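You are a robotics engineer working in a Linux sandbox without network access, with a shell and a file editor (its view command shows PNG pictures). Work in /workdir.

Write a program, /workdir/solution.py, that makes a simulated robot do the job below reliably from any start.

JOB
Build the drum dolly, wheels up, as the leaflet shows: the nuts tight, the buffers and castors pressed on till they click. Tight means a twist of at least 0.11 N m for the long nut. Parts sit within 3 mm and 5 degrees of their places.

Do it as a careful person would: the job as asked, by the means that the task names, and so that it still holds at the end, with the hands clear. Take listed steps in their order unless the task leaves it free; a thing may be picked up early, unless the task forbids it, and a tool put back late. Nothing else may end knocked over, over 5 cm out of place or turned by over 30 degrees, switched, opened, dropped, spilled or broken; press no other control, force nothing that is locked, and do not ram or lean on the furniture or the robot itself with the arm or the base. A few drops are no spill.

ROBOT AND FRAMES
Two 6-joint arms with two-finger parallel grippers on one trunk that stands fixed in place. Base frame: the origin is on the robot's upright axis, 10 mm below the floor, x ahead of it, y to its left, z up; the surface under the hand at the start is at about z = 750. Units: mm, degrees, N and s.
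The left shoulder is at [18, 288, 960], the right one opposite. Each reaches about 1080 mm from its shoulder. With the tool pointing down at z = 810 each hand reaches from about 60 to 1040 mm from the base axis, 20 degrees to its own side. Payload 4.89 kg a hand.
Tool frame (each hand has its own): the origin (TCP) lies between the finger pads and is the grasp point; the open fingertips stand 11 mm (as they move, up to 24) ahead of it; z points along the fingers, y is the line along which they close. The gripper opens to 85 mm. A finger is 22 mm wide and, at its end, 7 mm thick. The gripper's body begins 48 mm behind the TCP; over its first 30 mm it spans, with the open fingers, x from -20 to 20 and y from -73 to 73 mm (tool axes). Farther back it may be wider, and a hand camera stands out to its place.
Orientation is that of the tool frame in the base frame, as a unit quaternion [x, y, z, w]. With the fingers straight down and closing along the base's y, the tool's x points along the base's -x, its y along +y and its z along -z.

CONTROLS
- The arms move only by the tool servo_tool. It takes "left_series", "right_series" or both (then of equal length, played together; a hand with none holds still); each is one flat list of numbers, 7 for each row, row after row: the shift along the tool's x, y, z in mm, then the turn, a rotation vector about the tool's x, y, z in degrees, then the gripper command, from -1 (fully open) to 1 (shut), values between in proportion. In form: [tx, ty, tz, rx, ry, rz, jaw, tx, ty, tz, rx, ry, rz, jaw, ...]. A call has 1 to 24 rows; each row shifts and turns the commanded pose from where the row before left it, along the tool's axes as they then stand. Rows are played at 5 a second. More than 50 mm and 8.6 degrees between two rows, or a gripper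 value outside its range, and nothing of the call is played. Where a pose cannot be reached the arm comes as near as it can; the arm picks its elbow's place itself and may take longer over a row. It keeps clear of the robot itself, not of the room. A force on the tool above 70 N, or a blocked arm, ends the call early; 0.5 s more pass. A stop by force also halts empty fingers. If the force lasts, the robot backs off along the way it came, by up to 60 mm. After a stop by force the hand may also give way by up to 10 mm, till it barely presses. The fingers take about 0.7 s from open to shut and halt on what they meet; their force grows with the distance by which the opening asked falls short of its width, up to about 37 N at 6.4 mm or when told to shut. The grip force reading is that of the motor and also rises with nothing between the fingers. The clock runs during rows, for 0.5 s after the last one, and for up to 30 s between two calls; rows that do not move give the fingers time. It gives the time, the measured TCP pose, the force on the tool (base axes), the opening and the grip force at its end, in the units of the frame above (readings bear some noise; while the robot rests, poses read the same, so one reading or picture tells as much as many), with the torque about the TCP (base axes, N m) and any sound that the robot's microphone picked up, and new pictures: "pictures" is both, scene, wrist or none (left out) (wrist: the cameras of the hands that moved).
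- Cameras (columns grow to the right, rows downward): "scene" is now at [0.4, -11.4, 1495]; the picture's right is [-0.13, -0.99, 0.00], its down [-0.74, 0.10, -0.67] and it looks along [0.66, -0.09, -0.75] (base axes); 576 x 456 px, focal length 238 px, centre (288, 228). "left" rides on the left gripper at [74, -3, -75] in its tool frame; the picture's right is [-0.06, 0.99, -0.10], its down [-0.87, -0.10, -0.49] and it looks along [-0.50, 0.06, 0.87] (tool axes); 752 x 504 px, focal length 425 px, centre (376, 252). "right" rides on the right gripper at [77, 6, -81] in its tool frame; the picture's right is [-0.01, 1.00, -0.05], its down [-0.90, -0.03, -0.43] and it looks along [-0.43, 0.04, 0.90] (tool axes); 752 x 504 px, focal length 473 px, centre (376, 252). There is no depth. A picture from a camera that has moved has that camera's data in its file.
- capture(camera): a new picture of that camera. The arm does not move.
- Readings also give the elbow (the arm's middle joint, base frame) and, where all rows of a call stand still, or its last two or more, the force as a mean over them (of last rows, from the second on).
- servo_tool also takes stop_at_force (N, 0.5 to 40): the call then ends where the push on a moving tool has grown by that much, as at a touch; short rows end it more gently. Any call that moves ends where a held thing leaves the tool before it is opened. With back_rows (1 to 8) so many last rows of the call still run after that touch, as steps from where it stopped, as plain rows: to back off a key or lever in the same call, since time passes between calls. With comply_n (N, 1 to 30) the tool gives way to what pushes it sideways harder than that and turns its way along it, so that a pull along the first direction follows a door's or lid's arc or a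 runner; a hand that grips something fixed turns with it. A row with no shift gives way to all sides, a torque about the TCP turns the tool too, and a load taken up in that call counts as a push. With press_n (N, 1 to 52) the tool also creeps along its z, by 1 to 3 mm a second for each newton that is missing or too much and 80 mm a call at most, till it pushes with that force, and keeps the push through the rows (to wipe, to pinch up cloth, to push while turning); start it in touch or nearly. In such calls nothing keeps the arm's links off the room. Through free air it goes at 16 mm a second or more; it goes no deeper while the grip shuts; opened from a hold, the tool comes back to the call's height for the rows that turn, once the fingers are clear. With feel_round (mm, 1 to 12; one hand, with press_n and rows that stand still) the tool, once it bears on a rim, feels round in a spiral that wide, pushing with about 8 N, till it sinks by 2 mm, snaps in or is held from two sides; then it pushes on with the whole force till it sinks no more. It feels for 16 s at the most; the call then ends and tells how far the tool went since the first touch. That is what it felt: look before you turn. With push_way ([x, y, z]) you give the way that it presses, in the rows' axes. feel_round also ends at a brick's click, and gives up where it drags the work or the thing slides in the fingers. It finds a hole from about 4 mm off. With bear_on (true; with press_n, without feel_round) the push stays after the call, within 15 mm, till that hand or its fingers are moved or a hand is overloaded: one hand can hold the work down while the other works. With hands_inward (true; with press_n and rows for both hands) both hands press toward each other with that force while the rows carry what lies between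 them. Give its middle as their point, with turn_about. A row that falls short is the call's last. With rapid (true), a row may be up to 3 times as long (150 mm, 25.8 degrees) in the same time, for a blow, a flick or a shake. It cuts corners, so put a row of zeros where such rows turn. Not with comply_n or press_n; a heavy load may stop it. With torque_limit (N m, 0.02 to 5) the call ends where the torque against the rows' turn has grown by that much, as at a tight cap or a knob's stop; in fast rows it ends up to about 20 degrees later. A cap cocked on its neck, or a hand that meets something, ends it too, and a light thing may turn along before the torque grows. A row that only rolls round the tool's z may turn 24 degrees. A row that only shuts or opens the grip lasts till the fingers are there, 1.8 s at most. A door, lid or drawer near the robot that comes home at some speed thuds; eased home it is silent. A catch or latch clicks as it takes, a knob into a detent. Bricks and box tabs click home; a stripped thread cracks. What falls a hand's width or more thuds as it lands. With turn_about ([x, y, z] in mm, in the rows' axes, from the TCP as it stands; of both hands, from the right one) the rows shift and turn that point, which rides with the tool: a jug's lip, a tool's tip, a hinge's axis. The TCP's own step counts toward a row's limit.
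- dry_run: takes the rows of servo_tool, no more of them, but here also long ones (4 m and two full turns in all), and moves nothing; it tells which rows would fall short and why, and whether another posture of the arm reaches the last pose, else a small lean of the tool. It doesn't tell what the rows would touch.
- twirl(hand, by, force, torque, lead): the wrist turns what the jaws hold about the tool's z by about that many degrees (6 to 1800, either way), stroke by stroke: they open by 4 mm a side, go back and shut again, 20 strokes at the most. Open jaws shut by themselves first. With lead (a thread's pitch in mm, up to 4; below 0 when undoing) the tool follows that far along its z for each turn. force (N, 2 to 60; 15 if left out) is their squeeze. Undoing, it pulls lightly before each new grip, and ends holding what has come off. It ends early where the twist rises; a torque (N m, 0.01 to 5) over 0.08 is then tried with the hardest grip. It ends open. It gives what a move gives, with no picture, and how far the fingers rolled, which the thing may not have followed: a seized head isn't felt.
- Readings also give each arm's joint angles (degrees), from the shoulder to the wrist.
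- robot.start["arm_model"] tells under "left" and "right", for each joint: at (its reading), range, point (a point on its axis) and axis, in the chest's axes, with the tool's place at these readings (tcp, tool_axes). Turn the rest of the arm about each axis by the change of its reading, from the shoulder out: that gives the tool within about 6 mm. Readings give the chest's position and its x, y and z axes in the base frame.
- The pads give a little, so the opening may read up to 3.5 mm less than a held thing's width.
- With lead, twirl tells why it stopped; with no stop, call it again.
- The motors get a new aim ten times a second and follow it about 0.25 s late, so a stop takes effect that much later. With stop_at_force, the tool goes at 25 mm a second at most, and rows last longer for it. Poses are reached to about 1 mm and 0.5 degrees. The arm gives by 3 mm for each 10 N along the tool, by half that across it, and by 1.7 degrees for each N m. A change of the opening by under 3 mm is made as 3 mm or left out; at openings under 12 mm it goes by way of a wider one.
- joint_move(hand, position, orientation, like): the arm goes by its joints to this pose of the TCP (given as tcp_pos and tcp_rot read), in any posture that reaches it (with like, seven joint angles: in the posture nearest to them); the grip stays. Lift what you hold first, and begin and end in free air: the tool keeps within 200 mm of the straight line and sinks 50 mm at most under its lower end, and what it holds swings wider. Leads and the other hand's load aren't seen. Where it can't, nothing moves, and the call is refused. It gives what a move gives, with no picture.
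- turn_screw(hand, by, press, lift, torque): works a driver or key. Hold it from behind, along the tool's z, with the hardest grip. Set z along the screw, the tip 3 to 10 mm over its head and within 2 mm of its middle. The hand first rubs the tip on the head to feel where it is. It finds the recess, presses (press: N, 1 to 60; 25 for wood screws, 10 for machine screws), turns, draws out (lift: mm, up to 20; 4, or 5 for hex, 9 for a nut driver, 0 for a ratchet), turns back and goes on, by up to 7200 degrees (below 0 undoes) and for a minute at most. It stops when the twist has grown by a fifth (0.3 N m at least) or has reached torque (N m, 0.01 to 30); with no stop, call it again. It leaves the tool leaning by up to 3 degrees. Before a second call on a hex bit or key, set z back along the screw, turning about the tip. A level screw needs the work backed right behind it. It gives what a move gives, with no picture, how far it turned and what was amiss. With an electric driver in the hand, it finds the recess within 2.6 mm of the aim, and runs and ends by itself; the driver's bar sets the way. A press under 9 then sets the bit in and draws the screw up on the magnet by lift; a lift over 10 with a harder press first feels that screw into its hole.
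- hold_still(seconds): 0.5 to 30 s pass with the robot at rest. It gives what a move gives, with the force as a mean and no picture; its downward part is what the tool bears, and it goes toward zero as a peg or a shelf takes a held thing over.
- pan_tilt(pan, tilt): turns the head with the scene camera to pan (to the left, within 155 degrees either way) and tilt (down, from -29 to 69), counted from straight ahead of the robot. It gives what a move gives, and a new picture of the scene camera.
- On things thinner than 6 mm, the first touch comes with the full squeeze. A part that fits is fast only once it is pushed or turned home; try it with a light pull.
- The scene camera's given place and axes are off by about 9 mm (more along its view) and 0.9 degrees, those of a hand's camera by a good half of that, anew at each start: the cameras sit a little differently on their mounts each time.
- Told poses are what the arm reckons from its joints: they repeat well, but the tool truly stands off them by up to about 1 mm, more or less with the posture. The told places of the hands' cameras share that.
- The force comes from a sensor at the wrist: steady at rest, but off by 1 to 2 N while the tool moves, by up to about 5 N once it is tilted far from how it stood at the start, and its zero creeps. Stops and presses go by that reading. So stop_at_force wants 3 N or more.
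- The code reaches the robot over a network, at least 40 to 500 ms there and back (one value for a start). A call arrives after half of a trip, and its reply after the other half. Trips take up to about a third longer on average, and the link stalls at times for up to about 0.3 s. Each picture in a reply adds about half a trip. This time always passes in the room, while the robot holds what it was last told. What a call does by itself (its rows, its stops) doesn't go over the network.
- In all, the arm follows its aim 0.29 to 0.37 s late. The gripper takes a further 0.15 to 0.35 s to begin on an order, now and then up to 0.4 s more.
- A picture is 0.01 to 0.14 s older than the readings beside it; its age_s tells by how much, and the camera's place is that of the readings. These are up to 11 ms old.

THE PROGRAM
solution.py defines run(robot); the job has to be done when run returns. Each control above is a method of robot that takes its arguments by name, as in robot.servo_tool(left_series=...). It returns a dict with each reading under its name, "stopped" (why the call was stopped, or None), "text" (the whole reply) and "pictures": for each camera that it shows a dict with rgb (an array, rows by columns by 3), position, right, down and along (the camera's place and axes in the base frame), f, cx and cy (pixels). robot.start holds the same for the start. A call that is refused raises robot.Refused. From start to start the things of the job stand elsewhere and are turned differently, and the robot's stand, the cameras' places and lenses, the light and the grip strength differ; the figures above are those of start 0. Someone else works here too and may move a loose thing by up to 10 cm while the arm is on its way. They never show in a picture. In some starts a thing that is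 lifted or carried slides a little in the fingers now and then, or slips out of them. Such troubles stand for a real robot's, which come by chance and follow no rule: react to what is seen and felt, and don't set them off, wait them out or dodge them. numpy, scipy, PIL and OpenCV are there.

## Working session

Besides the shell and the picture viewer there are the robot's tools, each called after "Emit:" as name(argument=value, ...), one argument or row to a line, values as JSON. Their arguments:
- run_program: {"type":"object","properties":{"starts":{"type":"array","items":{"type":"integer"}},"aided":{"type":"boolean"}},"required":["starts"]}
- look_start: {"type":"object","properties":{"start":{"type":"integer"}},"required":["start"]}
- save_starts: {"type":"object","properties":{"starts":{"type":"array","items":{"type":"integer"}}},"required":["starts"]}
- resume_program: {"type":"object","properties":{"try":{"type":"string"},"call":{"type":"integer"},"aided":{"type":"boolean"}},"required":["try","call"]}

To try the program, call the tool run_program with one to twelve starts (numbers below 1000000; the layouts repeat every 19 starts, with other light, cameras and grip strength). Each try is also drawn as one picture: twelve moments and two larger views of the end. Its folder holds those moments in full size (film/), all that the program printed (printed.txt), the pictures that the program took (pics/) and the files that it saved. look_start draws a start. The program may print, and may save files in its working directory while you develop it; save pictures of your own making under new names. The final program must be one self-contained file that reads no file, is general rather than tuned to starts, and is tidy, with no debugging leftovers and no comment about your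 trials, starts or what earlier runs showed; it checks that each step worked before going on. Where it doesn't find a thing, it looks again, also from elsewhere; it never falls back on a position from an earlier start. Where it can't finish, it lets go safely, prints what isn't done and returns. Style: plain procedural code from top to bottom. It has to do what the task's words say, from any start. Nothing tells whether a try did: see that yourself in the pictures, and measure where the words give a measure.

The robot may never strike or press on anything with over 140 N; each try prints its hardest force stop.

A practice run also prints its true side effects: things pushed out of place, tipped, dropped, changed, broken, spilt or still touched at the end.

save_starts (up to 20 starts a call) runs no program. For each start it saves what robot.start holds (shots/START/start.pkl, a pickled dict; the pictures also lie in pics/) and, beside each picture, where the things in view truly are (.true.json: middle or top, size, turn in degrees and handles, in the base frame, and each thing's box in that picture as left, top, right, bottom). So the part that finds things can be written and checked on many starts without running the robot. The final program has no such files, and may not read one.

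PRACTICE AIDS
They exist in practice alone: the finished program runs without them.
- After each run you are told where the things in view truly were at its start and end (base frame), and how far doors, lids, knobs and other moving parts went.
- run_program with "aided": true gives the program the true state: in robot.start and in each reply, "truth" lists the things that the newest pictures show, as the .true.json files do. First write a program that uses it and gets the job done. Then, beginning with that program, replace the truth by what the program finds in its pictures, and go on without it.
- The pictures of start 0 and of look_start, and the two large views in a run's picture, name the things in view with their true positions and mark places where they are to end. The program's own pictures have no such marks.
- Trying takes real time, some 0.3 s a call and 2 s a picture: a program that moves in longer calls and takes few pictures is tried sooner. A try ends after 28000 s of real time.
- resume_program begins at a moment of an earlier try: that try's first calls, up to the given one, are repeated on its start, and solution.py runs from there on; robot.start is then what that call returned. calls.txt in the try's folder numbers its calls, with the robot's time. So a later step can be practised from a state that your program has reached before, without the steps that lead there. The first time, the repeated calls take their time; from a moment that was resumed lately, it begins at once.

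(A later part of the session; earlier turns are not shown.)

Emit:
run_program(
  starts=[402,403,404,405,406,407,408,409,410,411,412,413],
)

```text
start 402: the program ran to its end; ended at 2378 s after 852 calls; force stops 0; side effects: none; picture: runs/031_start402/film.png
truly, at the start (base frame, mm): dolly pan middle [652.0, -49.0, 770.0], turned -79.0 degrees; dolly leg middle [498.0, 165.0, 752.0], turned -90.0 degrees; thick washer middle [693.0, 278.0, 760.0], turned -43.0 degrees; dolly leg middle [596.0, 133.0, 752.0], turned -146.0 degrees; thick washer middle [709.0, 230.0, 760.0], turned 102.0 degrees; dolly leg middle [601.0, 256.0, 752.0], turned 170.0 degrees; thick washer middle [726.0, 179.0, 760.0], turned -64.0 degrees; dolly leg middle [589.0, 324.0, 752.0], turned -8.0 degrees; thick washer middle [745.0, 127.0, 760.0], turned -69.0 degrees; long nut middle [576.0, -297.0, 749.0], turned 27.0 degrees; swivel castor middle [826.0, -378.0, 753.0], turned -84.0 degrees; round buffer middle [562.0, -535.0, 751.0], turned 87.0 degrees; long nut middle [808.0, 125.0, 749.0], turned -92.0 degrees; swivel castor middle [653.0, -451.0, 753.0], turned -114.0 degrees; round buffer middle [862.0, -487.0, 751.0], turned -41.0 degrees; long nut middle [804.0, 264.0, 749.0], turned -99.0 degrees
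truly, at the end (base frame, mm): dolly pan middle [651.0, -49.0, 770.0], turned -79.0 degrees; dolly leg middle [717.0, -94.0, 780.0], turned -34.0 degrees; thick washer middle [612.0, -107.0, 785.0], turned -56.0 degrees; dolly leg middle [607.0, -114.0, 780.0], turned -125.0 degrees; thick washer middle [710.0, -89.0, 785.0], turned 98.0 degrees; dolly leg middle [587.0, -4.0, 780.0], turned 145.0 degrees; dolly leg middle [697.0, 16.0, 780.0], turned 55.0 degrees; long nut middle [691.0, 9.0, 800.0], turned 135.0 degrees; swivel castor middle [548.0, 22.0, 808.0], turned 146.0 degrees; round buffer middle [629.0, 68.0, 778.0], turned 97.0 degrees; long nut middle [709.0, -89.0, 800.0], turned -71.0 degrees; swivel castor middle [581.0, -153.0, 808.0], turned -123.0 degrees; round buffer middle [534.0, -71.0, 778.0], turned -24.0 degrees; long nut middle [593.0, -9.0, 800.0], turned 109.0 degrees; swivel castor middle [724.0, 55.0, 808.0], turned 56.0 degrees; round buffer middle [673.0, -166.0, 778.0], turned -12.0 degrees
A leg is on.
A leg is on.
A leg is on.
A leg is on.
A washer is on.
A washer is on.
A washer is on.
A washer is on.
A nut is on.
A nut is on.
Setback: a nut slipped out of the jaws
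A nut is on.
A nut is on.
A buffer is on.
A buffer is on.
A buffer is on.
A buffer is on.
A castor is on.
A castor is on.
A castor is on.
A castor is on.
The dolly is built.

start 403: the program ran to its end; ended at 2122 s after 854 calls; force stops 0; side effects: none; picture: runs/031_start403/film.png
truly, at the start (base frame, mm): dolly pan middle [652.0, -50.0, 770.0], turned -105.0 degrees; dolly leg middle [553.0, 155.0, 752.0], turned -138.0 degrees; thick washer middle [680.0, 318.0, 760.0], turned 113.0 degrees; dolly leg middle [924.0, 368.0, 752.0], turned -104.0 degrees; thick washer middle [703.0, 259.0, 760.0], turned -66.0 degrees; dolly leg middle [522.0, 281.0, 752.0], turned 178.0 degrees; thick washer middle [730.0, 205.0, 760.0], turned -66.0 degrees; dolly leg middle [536.0, 363.0, 752.0], turned 11.0 degrees; thick washer middle [758.0, 150.0, 760.0], turned -62.0 degrees; long nut middle [809.0, 254.0, 749.0], turned -121.0 degrees; swivel castor middle [583.0, -352.0, 754.0], turned 154.0 degrees; round buffer middle [697.0, -456.0, 751.0], turned 6.0 degrees; long nut middle [783.0, 315.0, 749.0], turned -57.0 degrees; swivel castor middle [746.0, -292.0, 754.0], turned -2.0 degrees; round buffer middle [564.0, -273.0, 751.0], turned 101.0 degrees; long nut middle [623.0, 155.0, 749.0], turned 96.0 degrees
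truly, at the end (base frame, mm): dolly pan middle [651.0, -49.0, 770.0], turned -105.0 degrees; dolly leg middle [612.0, 21.0, 780.0], turned 120.0 degrees; dolly leg middle [692.0, -119.0, 780.0], turned -60.0 degrees; thick washer middle [713.0, -14.0, 786.0], turned -95.0 degrees; dolly leg middle [581.0, -89.0, 780.0], turned -151.0 degrees; thick washer middle [589.0, -84.0, 786.0], turned -96.0 degrees; dolly leg middle [722.0, -9.0, 780.0], turned 30.0 degrees; long nut middle [615.0, 13.0, 801.0], turned -131.0 degrees; swivel castor middle [763.0, 15.0, 809.0], turned 30.0 degrees; round buffer middle [534.0, -17.0, 779.0], turned 22.0 degrees; long nut middle [589.0, -85.0, 801.0], turned 49.0 degrees; swivel castor middle [540.0, -113.0, 809.0], turned -150.0 degrees; round buffer middle [683.0, 68.0, 779.0], turned 116.0 degrees; long nut middle [687.0, -112.0, 801.0], turned 54.0 degrees; swivel castor middle [716.0, -161.0, 809.0], turned -61.0 degrees; round buffer middle [619.0, -167.0, 779.0], turned -82.0 degrees
Setback: a leg is no longer where it was
A leg is on.
A leg is on.
A leg is on.
A leg is on.
A washer is on.
A washer is on.
A washer is on.
A washer is on.
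A nut is on.
A nut is on.
A nut is on.
A nut is on.
A buffer is on.
A buffer is on.
A buffer is on.
A buffer is on.
A castor is on.
A castor is on.
A castor is on.
A castor is on.
The dolly is built.

start 404: the program ran to its end; ended at 2337 s after 821 calls; force stops 0; side effects: none; picture: runs/031_start404/film.png
truly, at the start (base frame, mm): dolly pan middle [646.0, 92.0, 774.0], turned -80.0 degrees; dolly leg middle [639.0, 266.0, 757.0], turned 4.0 degrees; thick washer middle [726.0, 445.0, 763.0], turned 93.0 degrees; dolly leg middle [602.0, 372.0, 757.0], turned 163.0 degrees; thick washer middle [731.0, 390.0, 763.0], turned -84.0 degrees; dolly leg middle [743.0, 517.0, 757.0], turned 176.0 degrees; thick washer middle [736.0, 333.0, 763.0], turned 96.0 degrees; dolly leg middle [620.0, 444.0, 757.0], turned -3.0 degrees; thick washer middle [738.0, 275.0, 763.0], turned 73.0 degrees; long nut middle [800.0, 396.0, 753.0], turned -42.0 degrees; swivel castor middle [699.0, -225.0, 758.0], turned -147.0 degrees; round buffer middle [849.0, -229.0, 755.0], turned 96.0 degrees; long nut middle [834.0, 329.0, 753.0], turned -126.0 degrees; swivel castor middle [682.0, -114.0, 758.0], turned 12.0 degrees; round buffer middle [525.0, -315.0, 755.0], turned -19.0 degrees; long nut middle [863.0, 385.0, 753.0], turned -149.0 degrees
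truly, at the end (base frame, mm): dolly pan middle [645.0, 94.0, 774.0], turned -80.0 degrees; dolly leg middle [710.0, 48.0, 784.0], turned -36.0 degrees; thick washer middle [588.0, 134.0, 789.0], turned 91.0 degrees; dolly leg middle [600.0, 29.0, 784.0], turned -125.0 degrees; thick washer middle [605.0, 36.0, 789.0], turned -88.0 degrees; dolly leg middle [581.0, 140.0, 784.0], turned 145.0 degrees; dolly leg middle [692.0, 159.0, 784.0], turned 54.0 degrees; long nut middle [605.0, 36.0, 805.0], turned -20.0 degrees; swivel castor middle [573.0, -9.0, 812.0], turned -125.0 degrees; round buffer middle [528.0, 74.0, 783.0], turned 74.0 degrees; long nut middle [686.0, 151.0, 805.0], turned -178.0 degrees; swivel castor middle [543.0, 167.0, 812.0], turned 143.0 degrees; round buffer middle [763.0, 114.0, 783.0], turned 20.0 degrees; long nut middle [588.0, 134.0, 805.0], turned 166.0 degrees; swivel castor middle [719.0, 197.0, 812.0], turned 54.0 degrees; round buffer middle [625.0, 211.0, 783.0], turned -134.0 degrees
A leg is on.
A leg is on.
Setback: a leg is no longer where it was
A leg is on.
A leg is on.
A washer is on.
A washer is on.
A washer is on.
A washer is on.
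A nut is on.
A nut is on.
A nut is on.
A nut is on.
A buffer is on.
A buffer is on.
A buffer is on.
A buffer is on.
A castor is on.
A castor is on.
A castor is on.
A castor is on.
The dolly is built.

start 405: the program ran to its end; ended at 2765 s after 1057 calls; force stops 1, the hardest at 70 N; side effects: none; picture: runs/031_start405/film.png
truly, at the start (base frame, mm): dolly pan middle [721.0, -35.0, 773.0], turned -81.0 degrees; dolly leg middle [624.0, 143.0, 754.0], turned 11.0 degrees; thick washer middle [796.0, 322.0, 759.0], turned -102.0 degrees; dolly leg middle [645.0, 209.0, 754.0], turned -12.0 degrees; thick washer middle [805.0, 273.0, 759.0], turned -85.0 degrees; dolly leg middle [703.0, 270.0, 754.0], turned -162.0 degrees; thick washer middle [808.0, 214.0, 759.0], turned -62.0 degrees; dolly leg middle [875.0, 195.0, 754.0], turned -90.0 degrees; thick washer middle [809.0, 163.0, 759.0], turned -79.0 degrees; long nut middle [980.0, 252.0, 750.0], turned -55.0 degrees; swivel castor middle [830.0, -443.0, 755.0], turned 144.0 degrees; round buffer middle [713.0, -345.0, 752.0], turned -87.0 degrees; long nut middle [972.0, 312.0, 750.0], turned -97.0 degrees; swivel castor middle [728.0, -256.0, 755.0], turned 92.0 degrees; round buffer middle [620.0, -408.0, 752.0], turned 94.0 degrees; long nut middle [938.0, 188.0, 750.0], turned -110.0 degrees
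truly, at the end (base frame, mm): dolly pan middle [717.0, -34.0, 773.0], turned -81.0 degrees; dolly leg middle [787.0, -85.0, 784.0], turned -36.0 degrees; dolly leg middle [769.0, 36.0, 784.0], turned 54.0 degrees; dolly leg middle [667.0, -102.0, 784.0], turned -126.0 degrees; thick washer middle [762.0, 28.0, 789.0], turned -73.0 degrees; dolly leg middle [649.0, 16.0, 784.0], turned 144.0 degrees; thick washer middle [779.0, -79.0, 789.0], turned -84.0 degrees; long nut middle [656.0, 11.0, 806.0], turned -57.0 degrees; swivel castor middle [828.0, -115.0, 814.0], turned -37.0 degrees; round buffer middle [697.0, 94.0, 782.0], turned -77.0 degrees; long nut middle [673.0, -95.0, 806.0], turned -28.0 degrees; swivel castor middle [608.0, 46.0, 814.0], turned 144.0 degrees; round buffer middle [845.0, -14.0, 782.0], turned 161.0 degrees; long nut middle [779.0, -79.0, 806.0], turned 35.0 degrees; swivel castor middle [799.0, 76.0, 814.0], turned 53.0 degrees; round buffer middle [737.0, -161.0, 782.0], turned -109.0 degrees
A leg is on.
A leg is on.
A leg is on.
A leg is on.
A washer is on.
A washer is on.
A washer is on.
A washer is on.
A nut is on.
Setback: a nut does not go on
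A nut is on.
A nut is on.
Setback: a nut does not go on
Setback: a nut could not be taken from where it lay
A nut is on.
A buffer is on.
A buffer is on.
A buffer is on.
A buffer is on.
A castor is on.
A castor is on.
A castor is on.
A castor is on.
The dolly is built.

start 406: the program ran to its end; ended at 2258 s after 872 calls; force stops 0; side effects: none; picture: runs/031_start406/film.png
truly, at the start (base frame, mm): dolly pan middle [641.0, -109.0, 780.0], turned -81.0 degrees; dolly leg middle [592.0, 79.0, 761.0], turned 1.0 degrees; thick washer middle [732.0, 260.0, 767.0], turned -85.0 degrees; dolly leg middle [594.0, 153.0, 761.0], turned -176.0 degrees; thick washer middle [736.0, 201.0, 767.0], turned 89.0 degrees; dolly leg middle [550.0, 207.0, 761.0], turned 7.0 degrees; thick washer middle [735.0, 141.0, 767.0], turned 88.0 degrees; dolly leg middle [547.0, 296.0, 761.0], turned 23.0 degrees; thick washer middle [735.0, 84.0, 767.0], turned -96.0 degrees; long nut middle [841.0, 218.0, 758.0], turned -170.0 degrees; swivel castor middle [506.0, -366.0, 763.0], turned -110.0 degrees; round buffer middle [620.0, -319.0, 760.0], turned 139.0 degrees; long nut middle [891.0, -389.0, 758.0], turned 19.0 degrees; swivel castor middle [811.0, -503.0, 762.0], turned 71.0 degrees; round buffer middle [555.0, -459.0, 760.0], turned 46.0 degrees; long nut middle [797.0, 142.0, 758.0], turned 7.0 degrees
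truly, at the end (base frame, mm): dolly pan middle [641.0, -108.0, 780.0], turned -82.0 degrees; dolly leg middle [691.0, -42.0, 790.0], turned 53.0 degrees; dolly leg middle [592.0, -173.0, 790.0], turned -126.0 degrees; dolly leg middle [707.0, -158.0, 790.0], turned -37.0 degrees; dolly leg middle [575.0, -58.0, 790.0], turned 143.0 degrees; long nut middle [597.0, -166.0, 811.0], turned 53.0 degrees; swivel castor middle [746.0, -187.0, 819.0], turned -38.0 degrees; round buffer middle [763.0, -90.0, 788.0], turned 173.0 degrees; long nut middle [684.0, -49.0, 811.0], turned -67.0 degrees; swivel castor middle [563.0, -212.0, 819.0], turned -126.0 degrees; round buffer middle [623.0, 15.0, 788.0], turned 83.0 degrees; swivel castor middle [537.0, -29.0, 819.0], turned 142.0 degrees; round buffer middle [658.0, -230.0, 788.0], turned 108.0 degrees; long nut middle [582.0, -64.0, 811.0], turned 12.0 degrees; swivel castor middle [720.0, -3.0, 819.0], turned 53.0 degrees; round buffer middle [518.0, -125.0, 788.0], turned 153.0 degrees
A leg is on.
A leg is on.
A leg is on.
A leg is on.
A washer is on.
A washer is on.
A washer is on.
A washer is on.
A nut is on.
A nut is on.
A nut is on.
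A nut is on.
A buffer is on.
A buffer is on.
A buffer is on.
A buffer is on.
Setback: a castor does not go on
A castor is on.
A castor is on.
A castor is on.
A castor is on.
The dolly is built.

start 407: the program ran to its end; ended at 2264 s after 815 calls; force stops 0; side effects: none; picture: runs/031_start407/film.png
truly, at the start (base frame, mm): dolly pan middle [712.0, 12.0, 772.0], turned -89.0 degrees; dolly leg middle [633.0, 186.0, 753.0], turned 13.0 degrees; thick washer middle [827.0, 361.0, 759.0], turned -99.0 degrees; dolly leg middle [675.0, 255.0, 753.0], turned 4.0 degrees; thick washer middle [823.0, 307.0, 759.0], turned 88.0 degrees; dolly leg middle [672.0, 343.0, 753.0], turned 121.0 degrees; thick washer middle [810.0, 251.0, 759.0], turned 85.0 degrees; dolly leg middle [880.0, 455.0, 753.0], turned 150.0 degrees; thick washer middle [800.0, 202.0, 759.0], turned -82.0 degrees; long nut middle [631.0, -398.0, 749.0], turned -88.0 degrees; swivel castor middle [565.0, -394.0, 754.0], turned 128.0 degrees; round buffer middle [1038.0, 285.0, 751.0], turned -77.0 degrees; long nut middle [713.0, 415.0, 749.0], turned -172.0 degrees; swivel castor middle [659.0, -184.0, 754.0], turned -98.0 degrees; round buffer middle [672.0, -302.0, 751.0], turned -16.0 degrees; long nut middle [995.0, 230.0, 749.0], turned 24.0 degrees
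truly, at the end (base frame, mm): dolly pan middle [711.0, 13.0, 772.0], turned -89.0 degrees; dolly leg middle [772.0, -47.0, 782.0], turned -44.0 degrees; thick washer middle [658.0, 66.0, 788.0], turned -82.0 degrees; dolly leg middle [771.0, 73.0, 782.0], turned 46.0 degrees; thick washer middle [659.0, -41.0, 788.0], turned 115.0 degrees; dolly leg middle [653.0, -47.0, 782.0], turned -134.0 degrees; thick washer middle [764.0, 67.0, 788.0], turned 100.0 degrees; dolly leg middle [651.0, 71.0, 782.0], turned 136.0 degrees; thick washer middle [766.0, -39.0, 788.0], turned -67.0 degrees; long nut middle [764.0, 67.0, 804.0], turned 167.0 degrees; swivel castor middle [806.0, 109.0, 812.0], turned 45.0 degrees; round buffer middle [584.0, 11.0, 781.0], turned -75.0 degrees; long nut middle [659.0, -41.0, 804.0], turned 17.0 degrees; swivel castor middle [618.0, -83.0, 812.0], turned -134.0 degrees; round buffer middle [839.0, 15.0, 781.0], turned 45.0 degrees; long nut middle [658.0, 65.0, 804.0], turned -14.0 degrees
A leg is on.
Setback: a leg is no longer where it was
A leg is on.
A leg is on.
A leg is on.
A washer is on.
A washer is on.
A washer is on.
A washer is on.
A nut is on.
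A nut is on.
A nut is on.
A nut is on.
A buffer is on.
A buffer is on.
A buffer is on.
A buffer is on.
A castor is on.
A castor is on.
A castor is on.
A castor is on.
The dolly is built.

start 408: the program ran to its end; ended at 2233 s after 772 calls; force stops 0; side effects: none; picture: runs/031_start408/film.png
truly, at the start (base frame, mm): dolly pan middle [632.0, 60.0, 763.0], turned -72.0 degrees; dolly leg middle [564.0, 275.0, 744.0], turned 2.0 degrees; thick washer middle [715.0, 432.0, 750.0], turned 95.0 degrees; dolly leg middle [578.0, 322.0, 744.0], turned 178.0 degrees; thick washer middle [725.0, 375.0, 750.0], turned 115.0 degrees; dolly leg middle [614.0, 373.0, 744.0], turned -6.0 degrees; thick washer middle [742.0, 320.0, 750.0], turned 103.0 degrees; dolly leg middle [490.0, 454.0, 744.0], turned -86.0 degrees; thick washer middle [751.0, 261.0, 750.0], turned -82.0 degrees; long nut middle [827.0, 426.0, 740.0], turned -126.0 degrees; swivel castor middle [906.0, -308.0, 745.0], turned 52.0 degrees; round buffer middle [576.0, 472.0, 742.0], turned -71.0 degrees; long nut middle [576.0, -321.0, 740.0], turned 18.0 degrees; swivel castor middle [655.0, -327.0, 745.0], turned -41.0 degrees; round buffer middle [571.0, -189.0, 742.0], turned -149.0 degrees; long nut middle [920.0, 344.0, 740.0], turned -132.0 degrees
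truly, at the end (base frame, mm): dolly pan middle [631.0, 60.0, 763.0], turned -72.0 degrees; dolly leg middle [709.0, 21.0, 774.0], turned -27.0 degrees; dolly leg middle [593.0, -17.0, 774.0], turned -117.0 degrees; thick washer middle [665.0, 129.0, 780.0], turned 88.0 degrees; dolly leg middle [554.0, 99.0, 774.0], turned 154.0 degrees; dolly leg middle [671.0, 138.0, 774.0], turned 63.0 degrees; thick washer middle [700.0, 25.0, 780.0], turned -111.0 degrees; long nut middle [700.0, 25.0, 796.0], turned 72.0 degrees; swivel castor middle [755.0, -3.0, 805.0], turned -27.0 degrees; round buffer middle [507.0, 19.0, 772.0], turned -54.0 degrees; long nut middle [666.0, 129.0, 796.0], turned -169.0 degrees; swivel castor middle [569.0, -63.0, 805.0], turned -116.0 degrees; round buffer middle [590.0, 185.0, 772.0], turned -100.0 degrees; long nut middle [562.0, 95.0, 796.0], turned 3.0 degrees; swivel castor middle [507.0, 122.0, 805.0], turned 154.0 degrees; round buffer middle [672.0, -64.0, 772.0], turned 129.0 degrees
A leg is on.
A leg is on.
A leg is on.
A leg is on.
A washer is on.
A washer is on.
A washer is on.
A washer is on.
A nut is on.
A nut is on.
A nut is on.
A nut is on.
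A buffer is on.
A buffer is on.
A buffer is on.
A buffer is on.
A castor is on.
A castor is on.
A castor is on.
A castor is on.
The dolly is built.

start 409: the program ran to its end; ended at 2273 s after 830 calls; force stops 0; side effects: none; picture: runs/031_start409/film.png
truly, at the start (base frame, mm): dolly pan middle [584.0, 77.0, 775.0], turned -83.0 degrees; dolly leg middle [511.0, 255.0, 756.0], turned 18.0 degrees; thick washer middle [600.0, 472.0, 762.0], turned 93.0 degrees; dolly leg middle [421.0, 336.0, 756.0], turned -83.0 degrees; thick washer middle [610.0, 410.0, 762.0], turned -91.0 degrees; dolly leg middle [735.0, 452.0, 756.0], turned -20.0 degrees; thick washer middle [616.0, 347.0, 762.0], turned -86.0 degrees; dolly leg middle [449.0, 460.0, 756.0], turned 172.0 degrees; thick washer middle [621.0, 285.0, 762.0], turned 97.0 degrees; long nut middle [683.0, 361.0, 753.0], turned 158.0 degrees; swivel castor middle [873.0, -169.0, 757.0], turned -64.0 degrees; round buffer middle [523.0, -239.0, 754.0], turned -28.0 degrees; long nut middle [544.0, 467.0, 753.0], turned -137.0 degrees; swivel castor middle [676.0, -307.0, 757.0], turned 164.0 degrees; round buffer middle [501.0, -352.0, 754.0], turned -153.0 degrees; long nut middle [789.0, 373.0, 753.0], turned 48.0 degrees
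truly, at the end (base frame, mm): dolly pan middle [584.0, 78.0, 775.0], turned -83.0 degrees; dolly leg middle [637.0, 145.0, 786.0], turned 52.0 degrees; thick washer middle [524.0, 124.0, 791.0], turned 87.0 degrees; dolly leg middle [652.0, 25.0, 786.0], turned -38.0 degrees; thick washer middle [537.0, 19.0, 791.0], turned -98.0 degrees; dolly leg middle [518.0, 131.0, 786.0], turned 141.0 degrees; thick washer middle [631.0, 137.0, 791.0], turned -92.0 degrees; dolly leg middle [532.0, 11.0, 786.0], turned -128.0 degrees; thick washer middle [644.0, 32.0, 791.0], turned 89.0 degrees; long nut middle [538.0, 18.0, 808.0], turned -96.0 degrees; swivel castor middle [692.0, -6.0, 816.0], turned -38.0 degrees; round buffer middle [569.0, 205.0, 784.0], turned 10.0 degrees; long nut middle [644.0, 31.0, 808.0], turned -28.0 degrees; swivel castor middle [501.0, -29.0, 816.0], turned -128.0 degrees; round buffer middle [600.0, -49.0, 784.0], turned -145.0 degrees; long nut middle [631.0, 137.0, 808.0], turned -117.0 degrees
A leg is on.
Setback: a leg is no longer where it was
A leg is on.
A leg is on.
A leg is on.
A washer is on.
A washer is on.
A washer is on.
A washer is on.
A nut is on.
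A nut is on.
A nut is on.
A nut is on.
A buffer is on.
A buffer is on.
A buffer is on.
A buffer is on.
A castor is on.
A castor is on.
A castor is on.
A castor is on.
The dolly is built.

start 410: the program ran to its end; ended at 2636 s after 1041 calls; force stops 0; side effects: none; picture: runs/031_start410/film.png
truly, at the start (base frame, mm): dolly pan middle [685.0, 8.0, 772.0], turned -81.0 degrees; dolly leg middle [621.0, 196.0, 753.0], turned 171.0 degrees; thick washer middle [766.0, 374.0, 760.0], turned -95.0 degrees; dolly leg middle [652.0, 256.0, 753.0], turned 179.0 degrees; thick washer middle [764.0, 315.0, 760.0], turned -71.0 degrees; dolly leg middle [657.0, 317.0, 753.0], turned -16.0 degrees; thick washer middle [756.0, 258.0, 760.0], turned 61.0 degrees; dolly leg middle [591.0, 387.0, 753.0], turned 25.0 degrees; thick washer middle [756.0, 210.0, 760.0], turned 110.0 degrees; long nut middle [685.0, 388.0, 749.0], turned 76.0 degrees; swivel castor middle [739.0, -213.0, 754.0], turned -49.0 degrees; round buffer middle [819.0, 216.0, 751.0], turned 55.0 degrees; long nut middle [859.0, 312.0, 749.0], turned 10.0 degrees; swivel castor middle [915.0, -326.0, 754.0], turned -128.0 degrees; round buffer middle [562.0, -194.0, 751.0], turned -161.0 degrees; long nut middle [623.0, -397.0, 749.0], turned -169.0 degrees
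truly, at the end (base frame, mm): dolly pan middle [685.0, 9.0, 772.0], turned -81.0 degrees; dolly leg middle [634.0, -60.0, 783.0], turned -126.0 degrees; dolly leg middle [616.0, 60.0, 783.0], turned 144.0 degrees; dolly leg middle [736.0, 78.0, 783.0], turned 54.0 degrees; dolly leg middle [755.0, -42.0, 783.0], turned -36.0 degrees; long nut middle [730.0, 71.0, 805.0], turned 80.0 degrees; swivel castor middle [796.0, -73.0, 813.0], turned -36.0 degrees; round buffer middle [704.0, -120.0, 781.0], turned 96.0 degrees; long nut middle [639.0, -53.0, 805.0], turned -61.0 degrees; swivel castor middle [604.0, -102.0, 813.0], turned -125.0 degrees; round buffer middle [813.0, 28.0, 781.0], turned -90.0 degrees; long nut middle [623.0, 54.0, 805.0], turned -91.0 degrees; swivel castor middle [767.0, 119.0, 813.0], turned 53.0 degrees; round buffer middle [556.0, -11.0, 781.0], turned -5.0 degrees; long nut middle [746.0, -37.0, 805.0], turned -129.0 degrees; swivel castor middle [574.0, 90.0, 813.0], turned 144.0 degrees
A leg is on.
A leg is on.
A leg is on.
A leg is on.
A washer is on.
A washer is on.
A washer is on.
A washer is on.
A nut is on.
A nut is on.
A nut is on.
A nut is on.
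A buffer is on.
A buffer is on.
A buffer is on.
A buffer is on.
A castor is on.
Setback: a castor does not go on
A castor is on.
A castor is on.
Setback: a castor does not go on
Setback: a castor could not be taken from where it lay
A castor is on.
The dolly is built.

start 411: the program ran to its end; ended at 2409 s after 868 calls; force stops 1, the hardest at 70 N; side effects: none; picture: runs/031_start411/film.png
truly, at the start (base frame, mm): dolly pan middle [740.0, 59.0, 777.0], turned -110.0 degrees; dolly leg middle [622.0, 397.0, 759.0], turned 76.0 degrees; thick washer middle [820.0, 408.0, 766.0], turned -85.0 degrees; dolly leg middle [681.0, 244.0, 759.0], turned -170.0 degrees; thick washer middle [814.0, 356.0, 766.0], turned -92.0 degrees; dolly leg middle [714.0, 348.0, 759.0], turned 14.0 degrees; thick washer middle [816.0, 299.0, 766.0], turned 90.0 degrees; dolly leg middle [721.0, 417.0, 759.0], turned -12.0 degrees; thick washer middle [807.0, 245.0, 766.0], turned -101.0 degrees; long nut middle [598.0, -268.0, 755.0], turned -75.0 degrees; swivel castor middle [912.0, -238.0, 760.0], turned 29.0 degrees; round buffer middle [974.0, 282.0, 757.0], turned 137.0 degrees; long nut middle [638.0, -178.0, 755.0], turned 90.0 degrees; swivel castor middle [898.0, -314.0, 760.0], turned -117.0 degrees; round buffer middle [872.0, 195.0, 757.0], turned 54.0 degrees; long nut middle [747.0, -266.0, 755.0], turned 64.0 degrees
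truly, at the end (base frame, mm): dolly pan middle [740.0, 60.0, 777.0], turned -110.0 degrees; dolly leg middle [815.0, 95.0, 787.0], turned 25.0 degrees; thick washer middle [709.0, 126.0, 793.0], turned -90.0 degrees; dolly leg middle [665.0, 24.0, 787.0], turned -155.0 degrees; thick washer middle [673.0, 28.0, 793.0], turned -97.0 degrees; dolly leg middle [776.0, -16.0, 787.0], turned -65.0 degrees; thick washer middle [807.0, 91.0, 793.0], turned 84.0 degrees; dolly leg middle [705.0, 135.0, 787.0], turned 115.0 degrees; thick washer middle [771.0, -7.0, 793.0], turned -105.0 degrees; long nut middle [807.0, 91.0, 809.0], turned 177.0 degrees; swivel castor middle [860.0, 116.0, 817.0], turned 25.0 degrees; round buffer middle [623.0, 102.0, 786.0], turned 149.0 degrees; long nut middle [709.0, 126.0, 809.0], turned 176.0 degrees; swivel castor middle [797.0, -60.0, 817.0], turned -65.0 degrees; round buffer middle [698.0, -58.0, 786.0], turned 60.0 degrees; long nut middle [771.0, -7.0, 809.0], turned -155.0 degrees
A leg is on.
A leg is on.
A leg is on.
Setback: a leg is no longer where it was
A leg is on.
A washer is on.
A washer is on.
A washer is on.
A washer is on.
A nut is on.
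A nut is on.
A nut is on.
A nut is on.
A buffer is on.
A buffer is on.
A buffer is on.
A buffer is on.
A castor is on.
A castor is on.
A castor is on.
A castor is on.
The dolly is built.

start 412: the program ran to its end; ended at 2480 s after 765 calls; force stops 0; side effects: none; picture: runs/031_start412/film.png
truly, at the start (base frame, mm): dolly pan middle [697.0, 63.0, 766.0], turned -81.0 degrees; dolly leg middle [576.0, 259.0, 748.0], turned -172.0 degrees; thick washer middle [726.0, 445.0, 754.0], turned 97.0 degrees; dolly leg middle [622.0, 320.0, 748.0], turned 15.0 degrees; thick washer middle [733.0, 391.0, 754.0], turned 97.0 degrees; dolly leg middle [617.0, 385.0, 748.0], turned 3.0 degrees; thick washer middle [740.0, 337.0, 754.0], turned 97.0 degrees; dolly leg middle [627.0, 447.0, 748.0], turned 16.0 degrees; thick washer middle [747.0, 283.0, 754.0], turned 97.0 degrees; long nut middle [937.0, 435.0, 750.0], turned 91.0 degrees; swivel castor middle [829.0, -368.0, 749.0], turned 55.0 degrees; round buffer middle [649.0, -154.0, 747.0], turned 125.0 degrees; long nut middle [815.0, 268.0, 745.0], turned -142.0 degrees; swivel castor middle [740.0, -184.0, 749.0], turned 96.0 degrees; round buffer middle [580.0, -245.0, 747.0], turned -170.0 degrees; long nut middle [865.0, 372.0, 745.0], turned -91.0 degrees
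truly, at the end (base frame, mm): dolly pan middle [696.0, 63.0, 766.0], turned -81.0 degrees; dolly leg middle [650.0, 0.0, 776.0], turned -126.0 degrees; thick washer middle [640.0, 104.0, 781.0], turned 90.0 degrees; dolly leg middle [761.0, 16.0, 776.0], turned -36.0 degrees; thick washer middle [655.0, 6.0, 781.0], turned 93.0 degrees; dolly leg middle [744.0, 127.0, 776.0], turned 53.0 degrees; thick washer middle [738.0, 120.0, 781.0], turned 91.0 degrees; dolly leg middle [633.0, 110.0, 776.0], turned 144.0 degrees; thick washer middle [753.0, 22.0, 781.0], turned 92.0 degrees; long nut middle [738.0, 120.0, 796.0], turned -139.0 degrees; swivel castor middle [622.0, -38.0, 804.0], turned -126.0 degrees; round buffer middle [679.0, 181.0, 774.0], turned 166.0 degrees; long nut middle [753.0, 21.0, 796.0], turned 132.0 degrees; swivel castor middle [773.0, 164.0, 804.0], turned 52.0 degrees; round buffer middle [814.0, 81.0, 774.0], turned -132.0 degrees; long nut middle [640.0, 105.0, 796.0], turned -108.0 degrees
A leg is on.
A leg is on.
A leg is on.
A leg is on.
A washer is on.
A washer is on.
A washer is on.
A washer is on.
A nut is on.
A nut is on.
A nut is on.
A nut is on.
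A buffer is on.
A buffer is on.
A buffer is on.
A buffer is on.
A castor is on.
A castor is on.
A castor is on.
A castor is on.
The dolly is built.

start 413: the program ran to its end; ended at 2456 s after 848 calls; force stops 1, the hardest at 70 N; side effects: none; picture: runs/031_start413/film.png
truly, at the start (base frame, mm): dolly pan middle [715.0, -77.0, 765.0], turned -82.0 degrees; dolly leg middle [693.0, 132.0, 747.0], turned 10.0 degrees; thick washer middle [775.0, 321.0, 752.0], turned -62.0 degrees; dolly leg middle [652.0, 189.0, 747.0], turned 169.0 degrees; thick washer middle [777.0, 259.0, 752.0], turned -82.0 degrees; dolly leg middle [564.0, 158.0, 747.0], turned -94.0 degrees; thick washer middle [783.0, 203.0, 752.0], turned 120.0 degrees; dolly leg middle [619.0, 341.0, 747.0], turned 162.0 degrees; thick washer middle [790.0, 140.0, 752.0], turned -83.0 degrees; long nut middle [917.0, 223.0, 743.0], turned -156.0 degrees; swivel castor middle [997.0, -299.0, 748.0], turned 42.0 degrees; round buffer middle [736.0, -285.0, 745.0], turned -172.0 degrees; long nut middle [648.0, -259.0, 743.0], turned -102.0 degrees; swivel castor middle [663.0, -453.0, 748.0], turned -85.0 degrees; round buffer middle [750.0, -392.0, 745.0], turned 96.0 degrees; long nut middle [702.0, -368.0, 743.0], turned -110.0 degrees
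truly, at the end (base frame, mm): dolly pan middle [715.0, -76.0, 765.0], turned -83.0 degrees; dolly leg middle [765.0, -11.0, 775.0], turned 53.0 degrees; thick washer middle [658.0, -32.0, 780.0], turned -75.0 degrees; dolly leg middle [665.0, -140.0, 775.0], turned -128.0 degrees; thick washer middle [671.0, -134.0, 780.0], turned -87.0 degrees; dolly leg middle [780.0, -125.0, 775.0], turned -38.0 degrees; thick washer middle [760.0, -18.0, 780.0], turned 111.0 degrees; dolly leg middle [650.0, -26.0, 775.0], turned 143.0 degrees; thick washer middle [773.0, -121.0, 780.0], turned -91.0 degrees; long nut middle [657.0, -31.0, 796.0], turned -59.0 degrees; swivel castor middle [612.0, 3.0, 804.0], turned 143.0 degrees; round buffer middle [837.0, -60.0, 774.0], turned -132.0 degrees; long nut middle [759.0, -18.0, 796.0], turned 91.0 degrees; swivel castor middle [636.0, -179.0, 804.0], turned -128.0 degrees; round buffer middle [699.0, 47.0, 774.0], turned 134.0 degrees; long nut middle [772.0, -120.0, 796.0], turned 91.0 degrees
Setback: a leg is no longer where it was
A leg is on.
A leg is on.
A leg is on.
A leg is on.
A washer is on.
A washer is on.
A washer is on.
A washer is on.
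A nut is on.
A nut is on.
A nut is on.
A nut is on.
A buffer is on.
A buffer is on.
A buffer is on.
A buffer is on.
A castor is on.
A castor is on.
A castor is on.
A castor is on.
The dolly is built.
```

```bash
cd /workdir; md5sum solution.py runs/031_start413/solution.py; python - <<'E'
import glob,cv2,numpy as np
T=[]
for d in sorted(glob.glob('runs/031_start*')):
    im=cv2.imread(sorted(glob.glob(d+'/film/*.png'))[-1]); h,w=im.shape[:2]; k=h/456
    cx,cy=w//2,h//2; a,b=int(80*k),int(64*k)
    red=((im[...,2].astype(int)-im[...,1]>70)&(im[...,2].astype(int)-im[...,0]>70)); 
    m=np.zeros_like(red); m[cy-int(55*k):cy+int(50*k),cx-int(100*k):cx+int(80*k)]=True
    ys,xs=np.nonzero(red&m); cx,cy=int(np.median(xs)),int(np.median(ys))-int(12*k)
    c=cv2.resize(im[cy-b:cy+b,cx-a:cx+a],(480,384),interpolation=cv2.INTER_CUBIC)
    cv2.putText(c,d[-3:],(4,20),0,0.7,(0,255,255),2); T.append(c)
cv2.imwrite('v/end031.png',np.vstack([np.hstack(T[i:i+4]) for i in (0,4,8)]))
E
cat runs/031_start*/printed.txt | grep "Setback\|dolly is\|Not done" | sort | uniq -c; head -5 solution.py; grep -n -i "start [0-9]\|trial\|earlier run\|debug" solution.py
```

```text
1c64febdc029a040e3ab85cb0751a021  solution.py
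1c64febdc029a040e3ab85cb0751a021  runs/031_start413/solution.py
      1 Setback: a castor could not be taken from where it lay
      3 Setback: a castor does not go on
      6 Setback: a leg is no longer where it was
      1 Setback: a nut could not be taken from where it lay
      2 Setback: a nut does not go on
      1 Setback: a nut slipped out of the jaws
     12 The dolly is built.
"""Builds the drum dolly: legs, washers, long nuts, buffers and castors, in the leaflet's order.

Things are found by fitting edge models to the pictures of the hand cameras. Poses are 4 x 4
matrices in the base frame; units are mm, degrees and N.
"""
```

View /workdir/v/end031.png

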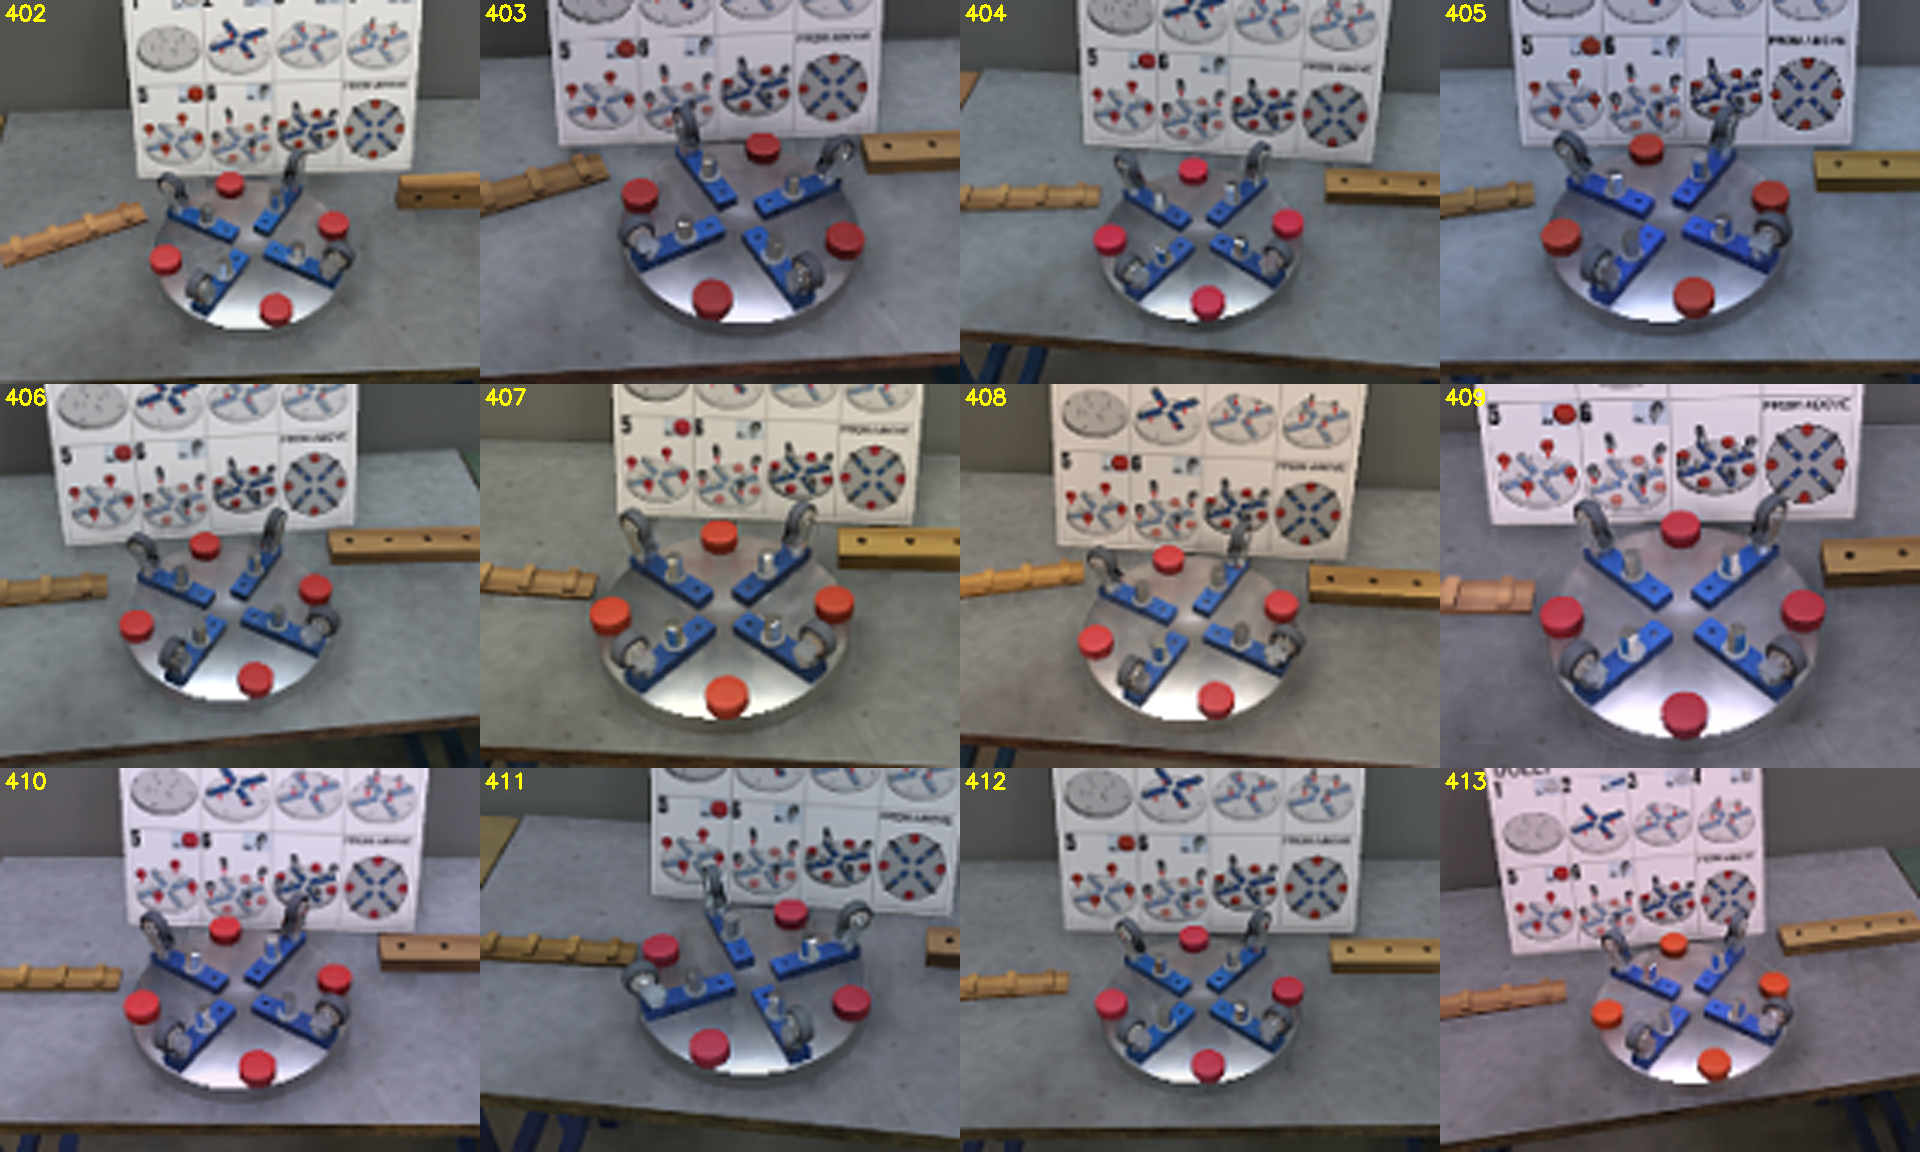

